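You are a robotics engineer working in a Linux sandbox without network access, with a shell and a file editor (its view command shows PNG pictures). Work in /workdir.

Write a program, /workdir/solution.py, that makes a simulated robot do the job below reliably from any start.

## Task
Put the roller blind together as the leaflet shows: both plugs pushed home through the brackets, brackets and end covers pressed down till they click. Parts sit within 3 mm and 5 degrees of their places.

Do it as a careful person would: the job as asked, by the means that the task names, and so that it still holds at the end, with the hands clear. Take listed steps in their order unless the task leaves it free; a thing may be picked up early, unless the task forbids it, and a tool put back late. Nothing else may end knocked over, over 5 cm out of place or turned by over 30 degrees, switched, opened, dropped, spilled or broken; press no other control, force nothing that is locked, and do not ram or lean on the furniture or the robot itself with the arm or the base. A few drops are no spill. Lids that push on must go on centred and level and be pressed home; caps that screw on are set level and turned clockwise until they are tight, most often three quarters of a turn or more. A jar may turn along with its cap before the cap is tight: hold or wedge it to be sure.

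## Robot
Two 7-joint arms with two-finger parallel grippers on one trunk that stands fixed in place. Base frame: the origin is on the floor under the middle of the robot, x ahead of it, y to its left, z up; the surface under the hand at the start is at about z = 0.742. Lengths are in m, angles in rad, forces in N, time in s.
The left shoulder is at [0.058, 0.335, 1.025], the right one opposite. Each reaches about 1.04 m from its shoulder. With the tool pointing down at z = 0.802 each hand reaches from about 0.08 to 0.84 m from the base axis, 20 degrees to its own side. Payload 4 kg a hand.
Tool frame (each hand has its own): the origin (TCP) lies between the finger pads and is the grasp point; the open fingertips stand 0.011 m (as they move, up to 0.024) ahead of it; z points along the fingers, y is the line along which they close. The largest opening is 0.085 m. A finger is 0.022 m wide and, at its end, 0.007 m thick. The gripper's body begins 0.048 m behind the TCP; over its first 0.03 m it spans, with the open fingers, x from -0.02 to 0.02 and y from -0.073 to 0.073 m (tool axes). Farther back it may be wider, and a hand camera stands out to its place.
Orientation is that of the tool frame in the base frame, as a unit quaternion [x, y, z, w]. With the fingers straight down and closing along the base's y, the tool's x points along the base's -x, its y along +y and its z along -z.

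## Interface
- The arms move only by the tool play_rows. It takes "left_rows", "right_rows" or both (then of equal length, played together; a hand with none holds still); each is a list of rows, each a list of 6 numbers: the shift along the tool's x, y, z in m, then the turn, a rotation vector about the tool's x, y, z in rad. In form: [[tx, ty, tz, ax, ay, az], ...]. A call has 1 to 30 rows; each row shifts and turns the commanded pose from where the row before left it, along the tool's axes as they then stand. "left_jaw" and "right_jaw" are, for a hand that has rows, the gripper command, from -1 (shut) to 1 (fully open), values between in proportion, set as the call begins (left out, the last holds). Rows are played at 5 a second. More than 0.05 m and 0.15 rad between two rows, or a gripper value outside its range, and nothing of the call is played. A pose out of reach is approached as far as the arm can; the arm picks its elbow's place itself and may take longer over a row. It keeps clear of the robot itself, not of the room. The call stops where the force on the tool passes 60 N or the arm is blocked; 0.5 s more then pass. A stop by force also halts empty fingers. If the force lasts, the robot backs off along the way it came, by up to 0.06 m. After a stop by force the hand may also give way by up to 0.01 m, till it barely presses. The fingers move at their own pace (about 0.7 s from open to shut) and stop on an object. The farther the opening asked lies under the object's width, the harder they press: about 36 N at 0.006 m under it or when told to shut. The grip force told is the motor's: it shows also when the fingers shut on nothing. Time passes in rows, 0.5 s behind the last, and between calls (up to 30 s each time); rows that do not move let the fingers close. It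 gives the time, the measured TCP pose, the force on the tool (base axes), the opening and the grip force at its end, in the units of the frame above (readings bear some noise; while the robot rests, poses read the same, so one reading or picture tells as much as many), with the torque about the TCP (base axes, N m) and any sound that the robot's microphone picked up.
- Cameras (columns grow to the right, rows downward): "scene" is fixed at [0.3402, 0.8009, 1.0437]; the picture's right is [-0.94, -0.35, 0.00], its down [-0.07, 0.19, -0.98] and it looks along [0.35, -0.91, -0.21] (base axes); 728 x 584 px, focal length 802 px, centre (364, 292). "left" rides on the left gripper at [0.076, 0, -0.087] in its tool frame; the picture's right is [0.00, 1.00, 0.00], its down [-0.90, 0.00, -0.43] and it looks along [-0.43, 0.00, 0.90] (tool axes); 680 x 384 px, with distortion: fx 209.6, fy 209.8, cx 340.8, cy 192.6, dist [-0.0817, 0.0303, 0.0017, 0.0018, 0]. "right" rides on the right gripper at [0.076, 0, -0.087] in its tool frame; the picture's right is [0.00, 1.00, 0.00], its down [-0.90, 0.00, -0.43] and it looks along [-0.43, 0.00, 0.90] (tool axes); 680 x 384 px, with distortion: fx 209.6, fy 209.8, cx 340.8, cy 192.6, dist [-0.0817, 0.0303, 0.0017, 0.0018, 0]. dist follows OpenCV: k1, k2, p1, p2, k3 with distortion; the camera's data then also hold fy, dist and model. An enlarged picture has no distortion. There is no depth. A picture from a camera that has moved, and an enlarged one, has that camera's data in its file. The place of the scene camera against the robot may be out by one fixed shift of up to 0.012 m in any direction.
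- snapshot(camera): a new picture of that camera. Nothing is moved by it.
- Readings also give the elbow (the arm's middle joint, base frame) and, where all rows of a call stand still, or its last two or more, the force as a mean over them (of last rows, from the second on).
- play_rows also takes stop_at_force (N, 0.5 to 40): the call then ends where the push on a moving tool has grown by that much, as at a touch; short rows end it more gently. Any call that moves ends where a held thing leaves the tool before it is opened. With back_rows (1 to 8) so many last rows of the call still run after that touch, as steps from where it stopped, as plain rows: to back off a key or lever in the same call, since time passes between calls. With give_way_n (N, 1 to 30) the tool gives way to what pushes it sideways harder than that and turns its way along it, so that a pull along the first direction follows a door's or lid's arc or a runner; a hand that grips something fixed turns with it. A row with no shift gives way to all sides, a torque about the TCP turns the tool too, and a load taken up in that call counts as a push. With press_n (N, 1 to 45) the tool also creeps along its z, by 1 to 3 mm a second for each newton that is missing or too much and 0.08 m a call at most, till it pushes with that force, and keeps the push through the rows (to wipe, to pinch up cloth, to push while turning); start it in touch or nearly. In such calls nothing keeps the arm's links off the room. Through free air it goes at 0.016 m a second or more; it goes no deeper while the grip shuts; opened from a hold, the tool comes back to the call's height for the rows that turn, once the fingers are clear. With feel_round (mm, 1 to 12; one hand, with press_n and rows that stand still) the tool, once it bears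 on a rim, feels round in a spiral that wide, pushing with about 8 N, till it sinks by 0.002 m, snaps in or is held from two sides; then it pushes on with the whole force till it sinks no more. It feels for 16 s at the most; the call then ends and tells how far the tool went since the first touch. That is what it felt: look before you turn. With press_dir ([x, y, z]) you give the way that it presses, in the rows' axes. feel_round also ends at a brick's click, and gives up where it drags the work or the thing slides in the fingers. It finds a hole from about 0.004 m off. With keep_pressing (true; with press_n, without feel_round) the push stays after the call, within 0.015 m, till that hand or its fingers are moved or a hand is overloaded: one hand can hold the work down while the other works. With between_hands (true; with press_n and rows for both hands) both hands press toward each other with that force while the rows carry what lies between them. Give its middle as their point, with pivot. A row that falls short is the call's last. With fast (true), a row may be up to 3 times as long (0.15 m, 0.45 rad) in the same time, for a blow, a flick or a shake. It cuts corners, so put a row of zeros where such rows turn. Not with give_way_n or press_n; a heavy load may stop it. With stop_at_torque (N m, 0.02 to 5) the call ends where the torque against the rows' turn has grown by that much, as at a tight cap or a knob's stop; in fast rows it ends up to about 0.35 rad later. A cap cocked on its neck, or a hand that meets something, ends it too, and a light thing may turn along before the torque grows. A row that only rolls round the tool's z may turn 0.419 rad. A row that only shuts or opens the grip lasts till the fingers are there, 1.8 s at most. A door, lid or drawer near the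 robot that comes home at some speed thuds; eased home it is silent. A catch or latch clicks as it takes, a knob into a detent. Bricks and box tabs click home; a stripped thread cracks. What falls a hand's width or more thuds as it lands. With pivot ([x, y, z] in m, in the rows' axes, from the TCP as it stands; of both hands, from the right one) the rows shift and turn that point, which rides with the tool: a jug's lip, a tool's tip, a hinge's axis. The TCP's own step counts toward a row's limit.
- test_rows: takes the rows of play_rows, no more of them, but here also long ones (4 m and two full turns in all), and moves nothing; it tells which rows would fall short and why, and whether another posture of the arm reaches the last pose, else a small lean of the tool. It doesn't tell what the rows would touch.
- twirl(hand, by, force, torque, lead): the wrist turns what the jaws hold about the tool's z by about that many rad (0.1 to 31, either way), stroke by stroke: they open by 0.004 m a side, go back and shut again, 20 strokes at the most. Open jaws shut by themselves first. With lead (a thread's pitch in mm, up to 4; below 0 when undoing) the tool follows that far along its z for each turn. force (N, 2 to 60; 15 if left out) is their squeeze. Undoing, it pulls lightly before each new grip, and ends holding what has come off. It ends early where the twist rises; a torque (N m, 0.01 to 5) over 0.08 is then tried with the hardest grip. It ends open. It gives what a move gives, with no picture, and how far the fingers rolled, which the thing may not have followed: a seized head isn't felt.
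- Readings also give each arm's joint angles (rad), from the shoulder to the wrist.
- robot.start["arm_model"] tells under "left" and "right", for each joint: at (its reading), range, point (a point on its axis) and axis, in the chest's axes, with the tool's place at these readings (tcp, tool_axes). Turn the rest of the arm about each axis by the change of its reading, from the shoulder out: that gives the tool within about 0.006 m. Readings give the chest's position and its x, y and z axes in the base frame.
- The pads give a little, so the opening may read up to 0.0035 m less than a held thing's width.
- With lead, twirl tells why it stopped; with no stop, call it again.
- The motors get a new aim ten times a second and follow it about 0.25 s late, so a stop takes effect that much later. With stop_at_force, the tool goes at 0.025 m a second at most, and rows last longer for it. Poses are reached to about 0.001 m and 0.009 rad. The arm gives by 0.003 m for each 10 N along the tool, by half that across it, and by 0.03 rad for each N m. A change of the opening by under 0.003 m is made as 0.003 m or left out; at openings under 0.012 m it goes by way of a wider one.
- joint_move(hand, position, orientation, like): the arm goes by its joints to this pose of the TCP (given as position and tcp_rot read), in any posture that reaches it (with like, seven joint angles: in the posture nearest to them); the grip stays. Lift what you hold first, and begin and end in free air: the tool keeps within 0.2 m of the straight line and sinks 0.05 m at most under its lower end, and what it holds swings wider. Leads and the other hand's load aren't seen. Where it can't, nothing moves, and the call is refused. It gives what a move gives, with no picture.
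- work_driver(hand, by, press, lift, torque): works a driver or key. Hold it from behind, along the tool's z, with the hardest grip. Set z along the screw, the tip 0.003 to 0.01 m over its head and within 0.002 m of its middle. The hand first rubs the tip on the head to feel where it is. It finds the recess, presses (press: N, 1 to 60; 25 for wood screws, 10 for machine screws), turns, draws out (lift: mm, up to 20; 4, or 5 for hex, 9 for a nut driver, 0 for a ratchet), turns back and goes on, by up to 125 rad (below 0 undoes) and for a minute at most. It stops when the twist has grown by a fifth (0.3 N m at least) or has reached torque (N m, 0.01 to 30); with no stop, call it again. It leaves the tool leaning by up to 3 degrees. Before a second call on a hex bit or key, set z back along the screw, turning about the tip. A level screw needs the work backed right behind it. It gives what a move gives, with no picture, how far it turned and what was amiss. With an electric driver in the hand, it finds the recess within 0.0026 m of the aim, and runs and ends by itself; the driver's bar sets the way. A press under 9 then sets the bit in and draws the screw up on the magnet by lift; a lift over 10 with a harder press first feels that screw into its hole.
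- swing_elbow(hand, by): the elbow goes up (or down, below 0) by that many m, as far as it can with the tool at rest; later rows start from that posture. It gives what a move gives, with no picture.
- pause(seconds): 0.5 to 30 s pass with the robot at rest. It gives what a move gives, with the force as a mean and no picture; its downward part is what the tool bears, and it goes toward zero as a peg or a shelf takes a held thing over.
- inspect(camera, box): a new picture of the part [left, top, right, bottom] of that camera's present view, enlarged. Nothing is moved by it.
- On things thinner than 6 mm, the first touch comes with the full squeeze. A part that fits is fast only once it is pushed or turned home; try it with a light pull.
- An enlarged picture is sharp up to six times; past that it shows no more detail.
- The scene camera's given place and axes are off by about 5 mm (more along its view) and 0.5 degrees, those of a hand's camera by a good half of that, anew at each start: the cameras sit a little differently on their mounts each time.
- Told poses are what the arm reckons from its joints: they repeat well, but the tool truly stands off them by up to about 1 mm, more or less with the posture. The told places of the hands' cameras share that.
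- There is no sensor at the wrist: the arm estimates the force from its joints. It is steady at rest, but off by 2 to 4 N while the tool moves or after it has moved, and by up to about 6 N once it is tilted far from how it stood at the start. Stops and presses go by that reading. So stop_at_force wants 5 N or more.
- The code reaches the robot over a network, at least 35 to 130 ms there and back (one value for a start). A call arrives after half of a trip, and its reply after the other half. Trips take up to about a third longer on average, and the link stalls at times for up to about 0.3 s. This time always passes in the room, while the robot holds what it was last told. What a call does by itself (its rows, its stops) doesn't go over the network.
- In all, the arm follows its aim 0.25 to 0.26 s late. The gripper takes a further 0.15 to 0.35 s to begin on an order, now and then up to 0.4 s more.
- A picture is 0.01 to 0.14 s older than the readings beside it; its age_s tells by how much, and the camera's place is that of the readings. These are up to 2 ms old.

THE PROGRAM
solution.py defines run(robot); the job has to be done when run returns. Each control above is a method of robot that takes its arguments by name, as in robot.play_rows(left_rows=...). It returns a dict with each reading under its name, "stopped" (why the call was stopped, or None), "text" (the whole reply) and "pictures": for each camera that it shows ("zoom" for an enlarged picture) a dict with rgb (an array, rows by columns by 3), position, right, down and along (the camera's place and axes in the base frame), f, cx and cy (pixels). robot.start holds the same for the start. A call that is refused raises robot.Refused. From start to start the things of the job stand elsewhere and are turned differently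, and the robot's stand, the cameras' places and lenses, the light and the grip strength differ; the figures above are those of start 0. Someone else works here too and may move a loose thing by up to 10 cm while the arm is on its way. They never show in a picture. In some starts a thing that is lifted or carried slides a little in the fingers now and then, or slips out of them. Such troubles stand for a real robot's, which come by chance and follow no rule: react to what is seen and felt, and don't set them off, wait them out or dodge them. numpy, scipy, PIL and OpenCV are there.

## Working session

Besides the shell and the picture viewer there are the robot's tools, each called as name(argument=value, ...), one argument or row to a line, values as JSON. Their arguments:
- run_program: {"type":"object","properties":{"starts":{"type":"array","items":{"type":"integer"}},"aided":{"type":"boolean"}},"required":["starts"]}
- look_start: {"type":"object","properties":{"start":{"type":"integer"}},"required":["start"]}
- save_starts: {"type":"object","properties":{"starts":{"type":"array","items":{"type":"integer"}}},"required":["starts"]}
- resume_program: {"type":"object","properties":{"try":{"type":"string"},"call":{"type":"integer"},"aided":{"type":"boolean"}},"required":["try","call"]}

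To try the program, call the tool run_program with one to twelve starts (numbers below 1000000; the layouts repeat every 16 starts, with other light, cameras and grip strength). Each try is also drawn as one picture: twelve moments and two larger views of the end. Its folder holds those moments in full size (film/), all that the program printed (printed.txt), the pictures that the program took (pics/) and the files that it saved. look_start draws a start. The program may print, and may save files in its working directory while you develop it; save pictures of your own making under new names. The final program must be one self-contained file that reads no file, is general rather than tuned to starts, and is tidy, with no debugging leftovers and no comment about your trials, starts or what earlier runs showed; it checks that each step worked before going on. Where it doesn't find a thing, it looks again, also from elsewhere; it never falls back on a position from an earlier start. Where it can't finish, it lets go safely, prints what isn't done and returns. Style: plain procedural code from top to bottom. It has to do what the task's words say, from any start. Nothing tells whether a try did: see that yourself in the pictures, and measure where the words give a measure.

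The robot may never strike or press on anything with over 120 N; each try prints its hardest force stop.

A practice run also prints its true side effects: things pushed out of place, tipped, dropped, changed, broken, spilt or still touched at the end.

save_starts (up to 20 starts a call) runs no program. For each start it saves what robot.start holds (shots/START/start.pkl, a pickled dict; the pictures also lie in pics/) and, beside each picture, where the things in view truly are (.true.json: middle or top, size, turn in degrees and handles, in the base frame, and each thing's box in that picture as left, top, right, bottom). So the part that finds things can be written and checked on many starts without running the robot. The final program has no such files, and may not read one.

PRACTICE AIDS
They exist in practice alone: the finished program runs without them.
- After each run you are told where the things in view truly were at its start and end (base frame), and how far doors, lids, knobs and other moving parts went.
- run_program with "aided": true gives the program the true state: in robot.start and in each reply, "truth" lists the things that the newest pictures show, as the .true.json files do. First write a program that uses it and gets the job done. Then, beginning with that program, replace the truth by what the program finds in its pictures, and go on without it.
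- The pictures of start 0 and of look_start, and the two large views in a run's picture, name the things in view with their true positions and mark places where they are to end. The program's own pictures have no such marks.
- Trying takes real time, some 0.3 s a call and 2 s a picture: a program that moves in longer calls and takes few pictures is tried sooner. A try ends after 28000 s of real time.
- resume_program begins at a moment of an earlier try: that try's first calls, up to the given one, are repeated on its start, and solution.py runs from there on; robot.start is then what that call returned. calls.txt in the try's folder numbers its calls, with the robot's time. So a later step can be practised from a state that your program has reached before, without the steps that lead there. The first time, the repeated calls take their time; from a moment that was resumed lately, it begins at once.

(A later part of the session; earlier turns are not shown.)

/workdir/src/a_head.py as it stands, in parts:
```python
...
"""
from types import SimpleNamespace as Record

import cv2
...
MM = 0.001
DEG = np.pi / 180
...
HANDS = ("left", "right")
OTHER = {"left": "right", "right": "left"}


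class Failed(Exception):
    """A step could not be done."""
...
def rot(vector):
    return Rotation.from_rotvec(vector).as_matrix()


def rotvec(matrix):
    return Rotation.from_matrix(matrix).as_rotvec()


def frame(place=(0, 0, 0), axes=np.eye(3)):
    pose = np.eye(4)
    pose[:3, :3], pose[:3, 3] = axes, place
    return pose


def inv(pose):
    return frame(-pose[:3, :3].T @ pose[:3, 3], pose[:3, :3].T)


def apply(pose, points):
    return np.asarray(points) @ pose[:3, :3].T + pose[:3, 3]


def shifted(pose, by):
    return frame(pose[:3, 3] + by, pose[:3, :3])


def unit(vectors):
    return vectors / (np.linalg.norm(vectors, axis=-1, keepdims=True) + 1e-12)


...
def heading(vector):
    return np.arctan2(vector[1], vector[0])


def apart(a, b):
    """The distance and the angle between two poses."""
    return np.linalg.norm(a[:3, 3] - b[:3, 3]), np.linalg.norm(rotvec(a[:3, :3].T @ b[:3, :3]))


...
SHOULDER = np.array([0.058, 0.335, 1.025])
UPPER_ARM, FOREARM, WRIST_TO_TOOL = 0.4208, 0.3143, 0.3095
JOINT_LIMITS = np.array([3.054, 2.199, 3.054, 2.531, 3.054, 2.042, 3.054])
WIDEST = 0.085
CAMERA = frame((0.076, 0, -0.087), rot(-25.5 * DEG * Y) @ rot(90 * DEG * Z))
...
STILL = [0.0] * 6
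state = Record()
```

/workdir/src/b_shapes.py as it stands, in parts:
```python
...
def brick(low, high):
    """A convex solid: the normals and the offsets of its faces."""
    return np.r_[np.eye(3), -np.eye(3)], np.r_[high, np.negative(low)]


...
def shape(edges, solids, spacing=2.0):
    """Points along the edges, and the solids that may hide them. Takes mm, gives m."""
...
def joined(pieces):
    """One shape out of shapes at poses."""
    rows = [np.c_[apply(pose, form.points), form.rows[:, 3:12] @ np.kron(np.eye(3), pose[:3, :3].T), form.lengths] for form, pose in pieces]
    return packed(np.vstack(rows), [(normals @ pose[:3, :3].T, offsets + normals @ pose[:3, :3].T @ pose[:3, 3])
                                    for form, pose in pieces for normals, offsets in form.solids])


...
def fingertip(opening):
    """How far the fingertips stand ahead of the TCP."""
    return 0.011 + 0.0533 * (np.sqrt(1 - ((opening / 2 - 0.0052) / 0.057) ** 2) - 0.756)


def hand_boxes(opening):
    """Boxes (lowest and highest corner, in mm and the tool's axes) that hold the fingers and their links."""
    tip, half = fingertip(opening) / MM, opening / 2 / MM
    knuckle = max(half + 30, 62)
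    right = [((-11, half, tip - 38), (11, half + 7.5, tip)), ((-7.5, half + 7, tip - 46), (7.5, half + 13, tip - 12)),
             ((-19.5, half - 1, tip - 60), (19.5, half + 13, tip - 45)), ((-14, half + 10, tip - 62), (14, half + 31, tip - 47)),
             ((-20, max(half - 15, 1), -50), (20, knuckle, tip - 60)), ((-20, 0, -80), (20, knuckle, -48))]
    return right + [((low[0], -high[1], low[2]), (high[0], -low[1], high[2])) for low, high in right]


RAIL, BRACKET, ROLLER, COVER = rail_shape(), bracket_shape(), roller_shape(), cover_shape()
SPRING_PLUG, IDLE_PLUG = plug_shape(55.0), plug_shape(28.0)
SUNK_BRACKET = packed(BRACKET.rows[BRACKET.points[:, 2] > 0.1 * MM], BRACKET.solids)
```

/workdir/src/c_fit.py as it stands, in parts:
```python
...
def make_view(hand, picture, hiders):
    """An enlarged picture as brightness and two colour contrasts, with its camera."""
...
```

View /workdir/dev/m.png

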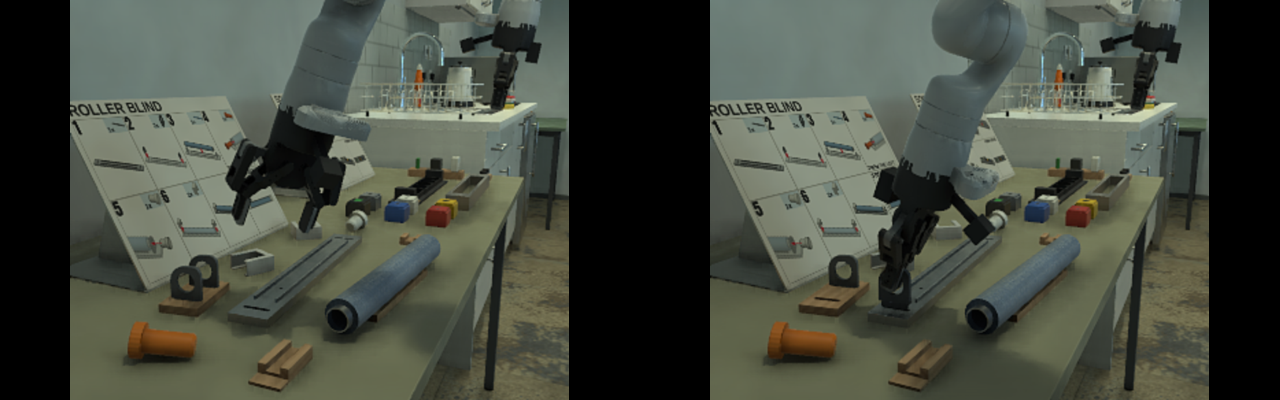

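```bash
cd /workdir && python3 - <<'E'
import re
p='src/b_shapes.py'; s=open(p).read()
a=s.index('def hand_boxes'); b=s.index('RAIL, BRACKET, ROLLER')
s=s[:a]+'''@functools.cache
def hand_boxes(opening):
    """Boxes (lowest and highest corner, in the tool's axes) that hold the fingers, the gripper, the camera and the wrist."""
    tip, half = fingertip(opening) / MM, opening / 2 / MM
    knuckle = max(half + 30, 62)
    finger = [((-11, half, tip - 38), (11, half + 7.5, tip)), ((-7.5, half + 7, tip - 46), (7.5, half + 13, tip - 12)),
              ((-19.5, half - 1, tip - 60), (19.5, half + 13, tip - 45)), ((-14, half + 10, tip - 62), (14, half + 31, tip - 47)),
              ((-20, max(half - 15, 1), -50), (20, knuckle, tip - 60)), ((-20, 0, -80), (20, knuckle, -48))]
    mirrored = [((low[0], -high[1], low[2]), (high[0], -low[1], high[2])) for low, high in finger]
    bulk = [((-40, -45, -160), (40, 45, -80)), ((-48, -48, -330), (48, 48, -160)), ((-64, -22, -130), (-30, 22, -80)),
            ((40, -48, -185), (80, 48, -145)), ((45, -22, -125), (102, 22, -74))]
    return np.array(finger + mirrored + bulk) * MM


'''+s[b:]
open(p,'w').write(s)
p='src/a_head.py'; s=open(p).read()
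s=s.replace('from types import SimpleNamespace as Record\n','import functools\nimport itertools\nfrom types import SimpleNamespace as Record\n')
s=s.replace('''def apart(a, b):''','''def centre(item):
    return apply(item.pose, (item.form.points.min(axis=0) + item.form.points.max(axis=0)) / 2)


def apart(a, b):''')
open(p,'w').write(s)
E
cat > src/d_kinds.py <<'E'

# ---------------------------------------------------------------- the parts: how they lie, are held and sit

FULL, HALF = 2 * np.pi, np.pi
GREY_BLUENESS = -0.28
GREY, DARK = [(-0.9, 2), (0.4, 9), (-0.7, 0.15)], [(-9, -0.3), (0.5, 9), (-0.7, 0.15)]
BLUE, ORANGE = [(-1.2, 1), (0.9, 9), (-9, 0.05)], [(-2, 0.5), (-99, -0.3), (0.3, 9)]
LEFT_END, RIGHT_END = -1, 1
RAIL_HEIGHT, SLOT, BRACKET_SEAT, AXIS = 12 * MM, 174.6 * MM, 2 * MM, 25 * MM


def rest(form, height, pitch=0.0, roll=0.0, turn=FULL, middle=(0, 0, 0)):
    """A way to rest on the table: the origin height mm up, the middle over the z axis. It looks the same after turn."""
    axes = rot(pitch * DEG * Y) @ rot(roll * DEG * X)
    return Record(form=form, pose=frame((height * Z - axes @ middle * [1, 1, 0]) * MM, axes), turn=turn)


def grasps(tip, closing, angle, width, opening, seats=True):
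    """Two grasps, with the camera on either side. The fingertips end at tip (mm) and point along -z,
    turned by an angle about the line of closing. With seats, the part can be fitted in that grasp."""
    pointing = rot(angle * DEG * closing) @ -Z
    place = np.multiply(tip, MM) - fingertip(width * MM) * pointing
    return [Record(pose=frame(place, np.c_[np.cross(way, pointing), way, pointing]), width=width * MM, opening=opening * MM, seats=seats)
            for way in (closing, -closing)]


def bracket_grasps():
    found = []
    for angle in (0, 15, -15, 30, -30):
        found += grasps((0, 21 * np.sin(angle * DEG), 38 - 21 * np.cos(angle * DEG)), X, angle, 6, 30)
    for side in (-1, 1):
        found += grasps((-side * -7.0, 0, 9), Y, side * 38, 43.4, 62) + grasps((-side * 1.2, 0, 13), Y, side * 90, 43.4, 62, False)
    return found


def plug_grasps():
    return grasps((-12.5, 0, -7), Y, 0, 39.1, 56) + grasps((13, 0, -7), Y, 45, 25.8, 56, False)


def cover_grasps():
    found = grasps((0, 0, -3), Y, 0, 51.1, 70)
    for angle in (38, 65, 90, 115, 135):
        tip = (11 * abs(np.cos(angle * DEG)) - 9, 0, -6 * np.cos(angle * DEG))
        found += grasps(tip, Y, angle, 51.1, 70, angle < 45)
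    return found + grasps((0, -12, 8), X, -45, 23.8, 45, False)


ROLLS = [frame(axes=rot(angle * DEG * X)) for angle in range(0, 360, 10)]
SAME, TURNED = np.eye(4), frame(axes=rot(np.pi * Z))
KINDS = {
    "bracket": Record(form=BRACKET, radius=0.025, colour=DARK, twins=[SAME], grasps=bracket_grasps(),
                      rests=[rest(BRACKET, 3, 90, middle=18 * Z), rest(BRACKET, 3, -90, middle=18 * Z), rest(SUNK_BRACKET, 13.8)]),
    "roller": Record(form=ROLLER, radius=0.17, colour=BLUE, twins=ROLLS + [TURNED @ roll for roll in ROLLS],
                     grasps=grasps((0, 0, -9), Y, 0, 44, 66)[:1], rests=[rest(ROLLER, 25, turn=HALF)]),
    "spring plug": Record(form=SPRING_PLUG, radius=0.035, colour=ORANGE, twins=ROLLS, grasps=plug_grasps(),
                          rests=[rest(SPRING_PLUG, 19.4, 7.3, middle=20 * X), rest(SPRING_PLUG, 12, -90, turn=0.1)]),
    "idle plug": Record(form=IDLE_PLUG, radius=0.025, colour=GREY, twins=ROLLS, grasps=plug_grasps(),
                        rests=[rest(IDLE_PLUG, 18.9, 14.9, middle=8 * X), rest(IDLE_PLUG, 12, -90, turn=0.1)]),
    "cover": Record(form=COVER, radius=0.03, colour=GREY, twins=[SAME, TURNED], grasps=cover_grasps(),
                    rests=[rest(COVER, 11.9, 90), rest(COVER, 25.5, turn=HALF), rest(COVER, 25.5, 0, 90), rest(COVER, 25.5, 0, 180, HALF)]),
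}


def seat_of(name, end):
    """Where a part belongs, in the rail's frame: x toward the robot's right, y away from the robot."""
    if name == "bracket":
        return frame((end * SLOT, 0, BRACKET_SEAT))
    if name == "roller":
        return frame(AXIS * Z)
    if name == "cover":
        return frame((end * (SLOT + 6 * MM), 0, 25.5 * MM))
    return frame((end * (SLOT + 3 * MM), 0, AXIS)) @ (SAME if end == LEFT_END else TURNED)


def assembly():
    """The rail with the parts that have been fitted to it."""
    return joined([(RAIL, SAME)] + [(KINDS[name].form, seat_of(name, end)) for name, end in state.fitted])
E
cat > src/d_move.py <<'E'

# ---------------------------------------------------------------- moving the arms

CARRY = 0.14


def act(name, **arguments):
    reply = getattr(state.robot, name)(**arguments)
    if "left_position" in reply:
        state.reading = reply
    state.clicks += sum("snap" in line or "click" in line for line in reply["text"].splitlines() if line.startswith("heard"))
    return reply


def tool(hand):
    return frame(state.reading[f"{hand}_position"], Rotation.from_quat(state.reading[f"{hand}_tcp_rot"]).as_matrix())


def joints_of(hand):
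    return np.array(state.reading[f"{hand}_joint angles"])


def gap(hand):
    return max(round(state.reading[f"{hand}_finger_gap"], 4), 0.0)


def force(hand):
    return np.array(state.reading[f"{hand}_contact_force"])


def holds(hand):
    return state.grip is not None and state.grip.hand == hand


def upright(yaw, lean=0.0, toward=0.0):
    """Tool axes with the camera's side at the heading yaw, the fingers leaning from straight down toward a heading."""
    return rot(lean * np.array([np.sin(toward), -np.cos(toward), 0])) @ rot(yaw * Z) @ np.diag([1.0, -1, -1])


def euler(axes, bent_back=False):
    """Angles about z, y and z again of a stack of rotations."""
    sign = -1 if bent_back else 1
    return np.c_[np.arctan2(sign * axes[:, 1, 2], sign * axes[:, 0, 2]), sign * np.arccos(np.clip(axes[:, 2, 2], -1, 1)),
                 np.arctan2(sign * axes[:, 2, 1], -sign * axes[:, 2, 0])]


def arm_at(hand, joints):
    """Points along the arm from the elbow to the fingers, and the tool's pose, at joint angles."""
    side = SIDE[hand]
    angles = joints * [-side, 1, side, 1, side, 1, side]
    upper = Rotation.from_euler("ZYZ", angles[:3]).as_matrix()
    fore = upper @ rot(angles[3] * Y)
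    axes = fore @ Rotation.from_euler("ZYZ", angles[4:]).as_matrix() @ np.diag([-1.0, -1, 1])
    elbow, wrist, place = SHOULDER * [1, side, 1] + np.cumsum([UPPER_ARM * upper[:, 2], FOREARM * fore[:, 2], WRIST_TO_TOOL * axes[:, 2]], axis=0)
    pose = frame(place, axes)
    return np.r_[np.linspace(elbow, wrist, 5), np.linspace(wrist, place - 0.02 * axes[:, 2], 6), [apply(pose, (0.05, 0, -0.1))]], pose


def posture(hand, pose, near=None):
    """The easiest joint angles for a tool pose, if asked near others, and how awkward they are (inf when out of reach)."""
    side = SIDE[hand]
    reach = pose[:3, 3] - WRIST_TO_TOOL * pose[:3, 2] - SHOULDER * [1, side, 1]
    distance = np.linalg.norm(reach)
    if not 0.27 < distance < UPPER_ARM + FOREARM - 0.008:
        return None, np.inf
    along = reach / distance
    ahead = (distance ** 2 + UPPER_ARM ** 2 - FOREARM ** 2) / (2 * distance)
    sideways = unit(np.cross(Z, along))
    swivel = np.radians(np.arange(-30, 61, 10))
    out = np.cos(swivel)[:, None] * np.cross(along, sideways) + side * np.sin(swivel)[:, None] * sideways
    upper = (ahead * along + np.sqrt(UPPER_ARM ** 2 - ahead ** 2) * out) / UPPER_ARM
    fore = unit(reach - UPPER_ARM * upper)
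    hinge = unit(np.cross(upper, fore))
    shoulder = euler(np.stack([np.cross(hinge, upper), hinge, upper], axis=2))
    elbow = np.arccos(np.sum(upper * fore, axis=1))
    wrist = np.stack([np.cross(hinge, fore), hinge, fore], axis=1) @ pose[:3, :3] @ np.diag([-1.0, -1, 1])
    joints = np.vstack([np.c_[shoulder, elbow, euler(wrist, back)] for back in (False, True)]) * [-side, 1, side, 1, side, 1, side]
    room = (JOINT_LIMITS - np.abs(joints)).min(axis=1)
    cost = (0.4 * np.tile(swivel - 0.15, 2) ** 2 + 0.15 * joints[:, 4] ** 2 + 0.03 * joints[:, 6] ** 2
            + 3 * np.maximum(0.45 - np.abs(joints[:, 5]), 0) + 4 * np.maximum(0.5 - room, 0)
            + 2 * np.maximum(0.7 - joints[:, 3], 0) + np.where(room < 0.12, np.inf, 0))
    best = np.argmin(cost if near is None else cost + np.sum((joints - near) ** 2, axis=1))
    return joints[best], cost[best]


def hand_points(opening):
    """The corners of the hand's boxes."""
    boxes = hand_boxes(opening)
    return np.concatenate([boxes[:, pick, range(3)] for pick in itertools.product((0, 1), repeat=3)])


def headroom(points):
    """How far points stand above the table and what may be on it."""
    cells = np.clip(((points[:, :2] - MAP[0, 0]) / CELL).round().astype(int), 0, np.array(MAP.shape[:2]) - 1)
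    return points[:, 2] - state.table - state.heights[cells[:, 0], cells[:, 1]]


def known_points(but=None):
    """Points on the assembly and on the loose parts."""
    if state.rail is None:
        return np.zeros((0, 3))
    items = [Record(form=assembly(), pose=state.rail)] + [part for part in loose_parts() if part is not but]
    points = np.vstack([apply(item.pose, item.form.points) for item in items])
    return points[np.unique((points / 0.007).round(), axis=0, return_index=True)[1]]


def effort(hand, pose, opening, obstacles):
    """The cost of a tool pose: an awkward posture, and nearness to things on the table."""
    if pose[2, 2] > -0.3:
        return np.inf
    corners = apply(pose, hand_points(opening))
    if corners[:, 2].min() < state.table + 0.8 * MM:
        return np.inf
    cost = posture(hand, pose)[1]
    if cost == np.inf:
        return cost
    boxes, near = hand_boxes(opening), apply(inv(pose), obstacles)
    near = near[np.all(np.abs(near[:, :2]) < 0.11, axis=1) & (near[:, 2] < 0.03), None]
    depth = np.minimum(near - boxes[:, 0], boxes[:, 1] - near).min(axis=2).max(initial=-1.0)
    return (cost + 0.3 * posture(hand, shifted(pose, 0.06 * Z))[1]
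            + 40 * max(0.005 - headroom(corners).min(), 0) + 300 * max(depth + 0.002, 0))


def arm_gap(hand, joints):
    """How near the arm's middle line would be to the other arm's."""
    own, other = arm_at(hand, joints)[0], arm_at(OTHER[hand], joints_of(OTHER[hand]))[0]
    return np.linalg.norm(own[:, None] - other, axis=2).min()


def rows_between(start, goal, step=0.03):
    turn = rotvec(start[:3, :3].T @ goal[:3, :3])
    way = start[:3, :3].T @ (goal[:3, 3] - start[:3, 3])
    count = max(1, int(np.ceil(max(np.linalg.norm(way) / step, np.linalg.norm(turn) / 0.12))))
    return [np.r_[rot(-turn * k / count) @ way / count, turn / count].tolist() for k in range(count)]


def play(hand, rows, **options):
    for first in range(0, len(rows), 30):
        reply = act("play_rows", **{f"{hand}_rows": rows[first:first + 30]}, **options)
        if reply["stopped"]:
            state.aim[hand] = tool(hand)
            break
    return reply


def jaws(hand, opening):
    if abs(gap(hand) - opening) > 3 * MM:
        play(hand, [STILL], **{f"{hand}_jaw": 2 * opening / WIDEST - 1})


def aim(hand):
    """The commanded pose: the last goal while the tool is there, else the pose that is read."""
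    distance, angle = apart(state.aim[hand], tool(hand))
    return state.aim[hand] if distance < 2.5 * MM and angle < 1.2 * DEG else tool(hand)


def glide(hand, goal, step=0.03, **options):
    """Moves the tool along a straight line. Tells whether it went all the way."""
    rows = rows_between(aim(hand), goal, step) + [STILL]
    state.aim[hand] = goal
    return not play(hand, rows, **options)["stopped"]


def settle(hand, goal):
    """Brings the tool exactly to a pose close by."""
    for _ in range(4):
        distance, angle = apart(tool(hand), goal)
        if distance < 0.25 * MM and angle < 0.3 * DEG:
            break
        glide(hand, aim(hand) @ inv(tool(hand)) @ goal, 0.01)


def raised(hand, pose, height):
    """The pose at a height over the table at least, drawn toward the shoulder if the arm needs that."""
    pose = shifted(pose, max(state.table + height - pose[2, 3], 0) * Z)
    inward = unit((SHOULDER * [1, SIDE[hand], 1] - pose[:3, 3]) * [1, 1, 0])
    options = [shifted(pose, by * inward) for by in np.arange(0, 0.2, 0.01)]
    return min(options, key=lambda option: posture(hand, option)[1] + 12 * apart(option, pose)[0])


def rise(hand):
    """Lifts the hand clear of the things on the table."""
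    if tool(hand)[2, 3] < state.table + CARRY - 0.01:
        glide(hand, shifted(tool(hand), min(0.06, state.table + CARRY - tool(hand)[2, 3]) * Z), 0.015)
    if tool(hand)[2, 3] < state.table + CARRY - 0.01:
        glide(hand, raised(hand, tool(hand), CARRY))


def home(hand):
    return frame((0.36, 0.42 * SIDE[hand], state.table + 0.25), upright(-1.2 * SIDE[hand], 0.15))


def route_risk(hand, stops):
    """How near the hand and its load come to the room and the other arm on the way through postures."""
    points = hand_points(gap(hand))
    if holds(hand):
        points = np.r_[points, apply(state.grip.held, state.grip.form.points[::25])]
    risk, stops = 0.0, [joints_of(hand)] + stops
    for start, goal in zip(stops, stops[1:]):
        for joints in np.linspace(start, goal, 2 + int(np.abs(goal - start).max() / 0.15))[1:]:
            swept = apply(arm_at(hand, joints)[1], points)
            risk = max(risk, 0.03 - headroom(swept).min(), state.table + 0.07 - swept[:, 2].min(), 0.13 - arm_gap(hand, joints))
    return risk


def travel(hand, goal, toward=None):
    """Brings the tool to a pose through free air, in a posture that suits the pose it goes toward next."""
    rise(hand)
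    like = posture(hand, goal if toward is None else toward)[0]
    over = raised(hand, goal, CARRY)
    drawn = [shifted(pose, [min(0.45 - pose[0, 3], 0), 0, max(state.table + 0.24 - pose[2, 3], 0)]) for pose in (tool(hand), over)]
    routes = []
    for extra, poses in enumerate([[over], [drawn[0], over], [drawn[1], over], [*drawn, over], [home(hand), over]]):
        stops = [posture(hand, pose, joints_of(hand) if pose is drawn[0] else like) for pose in poses]
        if all(cost < np.inf for _, cost in stops):
            stops = [joints for joints, _ in stops]
            routes.append((route_risk(hand, stops) + 0.002 * extra, list(zip(poses, stops))))
    for _, route in sorted(routes, key=lambda route: route[0]):
        try:
            for pose, joints in route:
                state.aim[hand] = pose
                act("joint_move", hand=hand, position=pose[:3, 3].tolist(), like=joints.tolist(),
                    orientation=Rotation.from_matrix(pose[:3, :3]).as_quat().tolist())
        except state.robot.Refused:
            continue
        if apart(tool(hand), over)[0] < 0.01:
            break
    else:
        raise Failed(f"the {hand} arm finds no way")
    if apart(over, goal)[0] > MM:
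        check_grip()
        glide(hand, goal)


def park(hand):
    if apart(tool(hand), home(hand))[0] > 0.02:
        travel(hand, home(hand))


def check_grip():
    """Notices when the held part is gone."""
    if state.grip is not None and gap(state.grip.hand) < 0.5 * state.grip.width:
        name, state.grip = state.grip.name, None
        raise Failed(f"the {name} slipped out of the fingers")


# ---------------------------------------------------------------- looking

def look(hand, point, half):
    """An enlarged view round a point, about half wide to its top and its bottom."""
    lens = state.lens[hand]
    seen = apply(inv(tool(hand) @ CAMERA @ state.mount[hand]), point)
    flat = np.clip(seen[:2] / max(seen[2], 0.01), -1.7, 1.7)
    square = flat @ flat
    middle = lens["f"] * flat * (1 + lens["dist"][0] * square + lens["dist"][1] * square ** 2) + [lens["cx"], lens["cy"]]
    size = np.array(lens["rgb"].shape[1::-1])
    box = size * np.clip(2 * half * lens["f"] / max(seen[2], 0.01) / size[1], 1 / 6, 1)
    corner = np.clip(middle - box / 2, 0, size - box)
    reply = act("inspect", camera=hand, box=np.r_[corner, corner + box].round().astype(int).tolist())
    hiders = [([brick(*box) for box in hand_boxes(gap(each))[:-1 if each == hand else None]], tool(each), 0.4 * MM) for each in HANDS]
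    return make_view(hand, reply["pictures"]["zoom"], hiders)


def viewpoint(point, axes, distance, above=0.25):
    """The tool pose from which the camera sees a point at a distance, above its picture's middle by an angle."""
    sight = apply(CAMERA, distance * np.array([0, -np.sin(above), np.cos(above)]))
    return frame(point - axes @ sight, axes)


def go_to_see(hand, point, distance, dislike):
    """Brings a hand's camera to see a point. dislike gives the cost of seeing it from a place."""
    obstacles, best, best_cost = known_points(), None, np.inf
    sights = [rot(azimuth * DEG * Z) @ rot((90 + elevation) * DEG * Y) for azimuth in range(0, 360, 20) for elevation in (30, 45, 60, 75)]
    options = sorted(((dislike(point - distance * axes[:, 2]), axes) for axes in sights), key=lambda option: option[0])
    for base, axes in options:
        if base >= best_cost:
            break
        for roll, aside in itertools.product(range(0, 360, 30), (0, -0.5, 0.5)):
            camera = frame(point - distance * axes[:, 2], axes @ rot(roll * DEG * Z) @ rot(aside * Y - 0.2 * X))
            pose = camera @ inv(CAMERA)
            cost = base + 0.3 * abs(aside) + 30 * max(state.table + 0.1 - pose[2, 3], 0)
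            cost += effort(hand, pose, gap(hand), obstacles) if cost < best_cost else np.inf
            if cost < best_cost:
                cost += 40 * max(0.2 - arm_gap(hand, posture(hand, pose)[0]), 0)
                cost += 40 * max(0.04 - headroom(apply(pose, hand_points(gap(hand)))).min(), 0)
            if cost < best_cost:
                best, best_cost = pose, cost
    if best is None:
        raise Failed(f"the {hand} camera finds no place to look from")
    travel(hand, best)
E
python3 - <<'E'
p='/workdir/src/a_head.py'; s=open(p).read()
s=s.replace('OTHER = {"left": "right", "right": "left"}\n','OTHER = {"left": "right", "right": "left"}\nSIDE = {"left": 1, "right": -1}\n')
open(p,'w').write(s)
E
```

```text
(no output)
```

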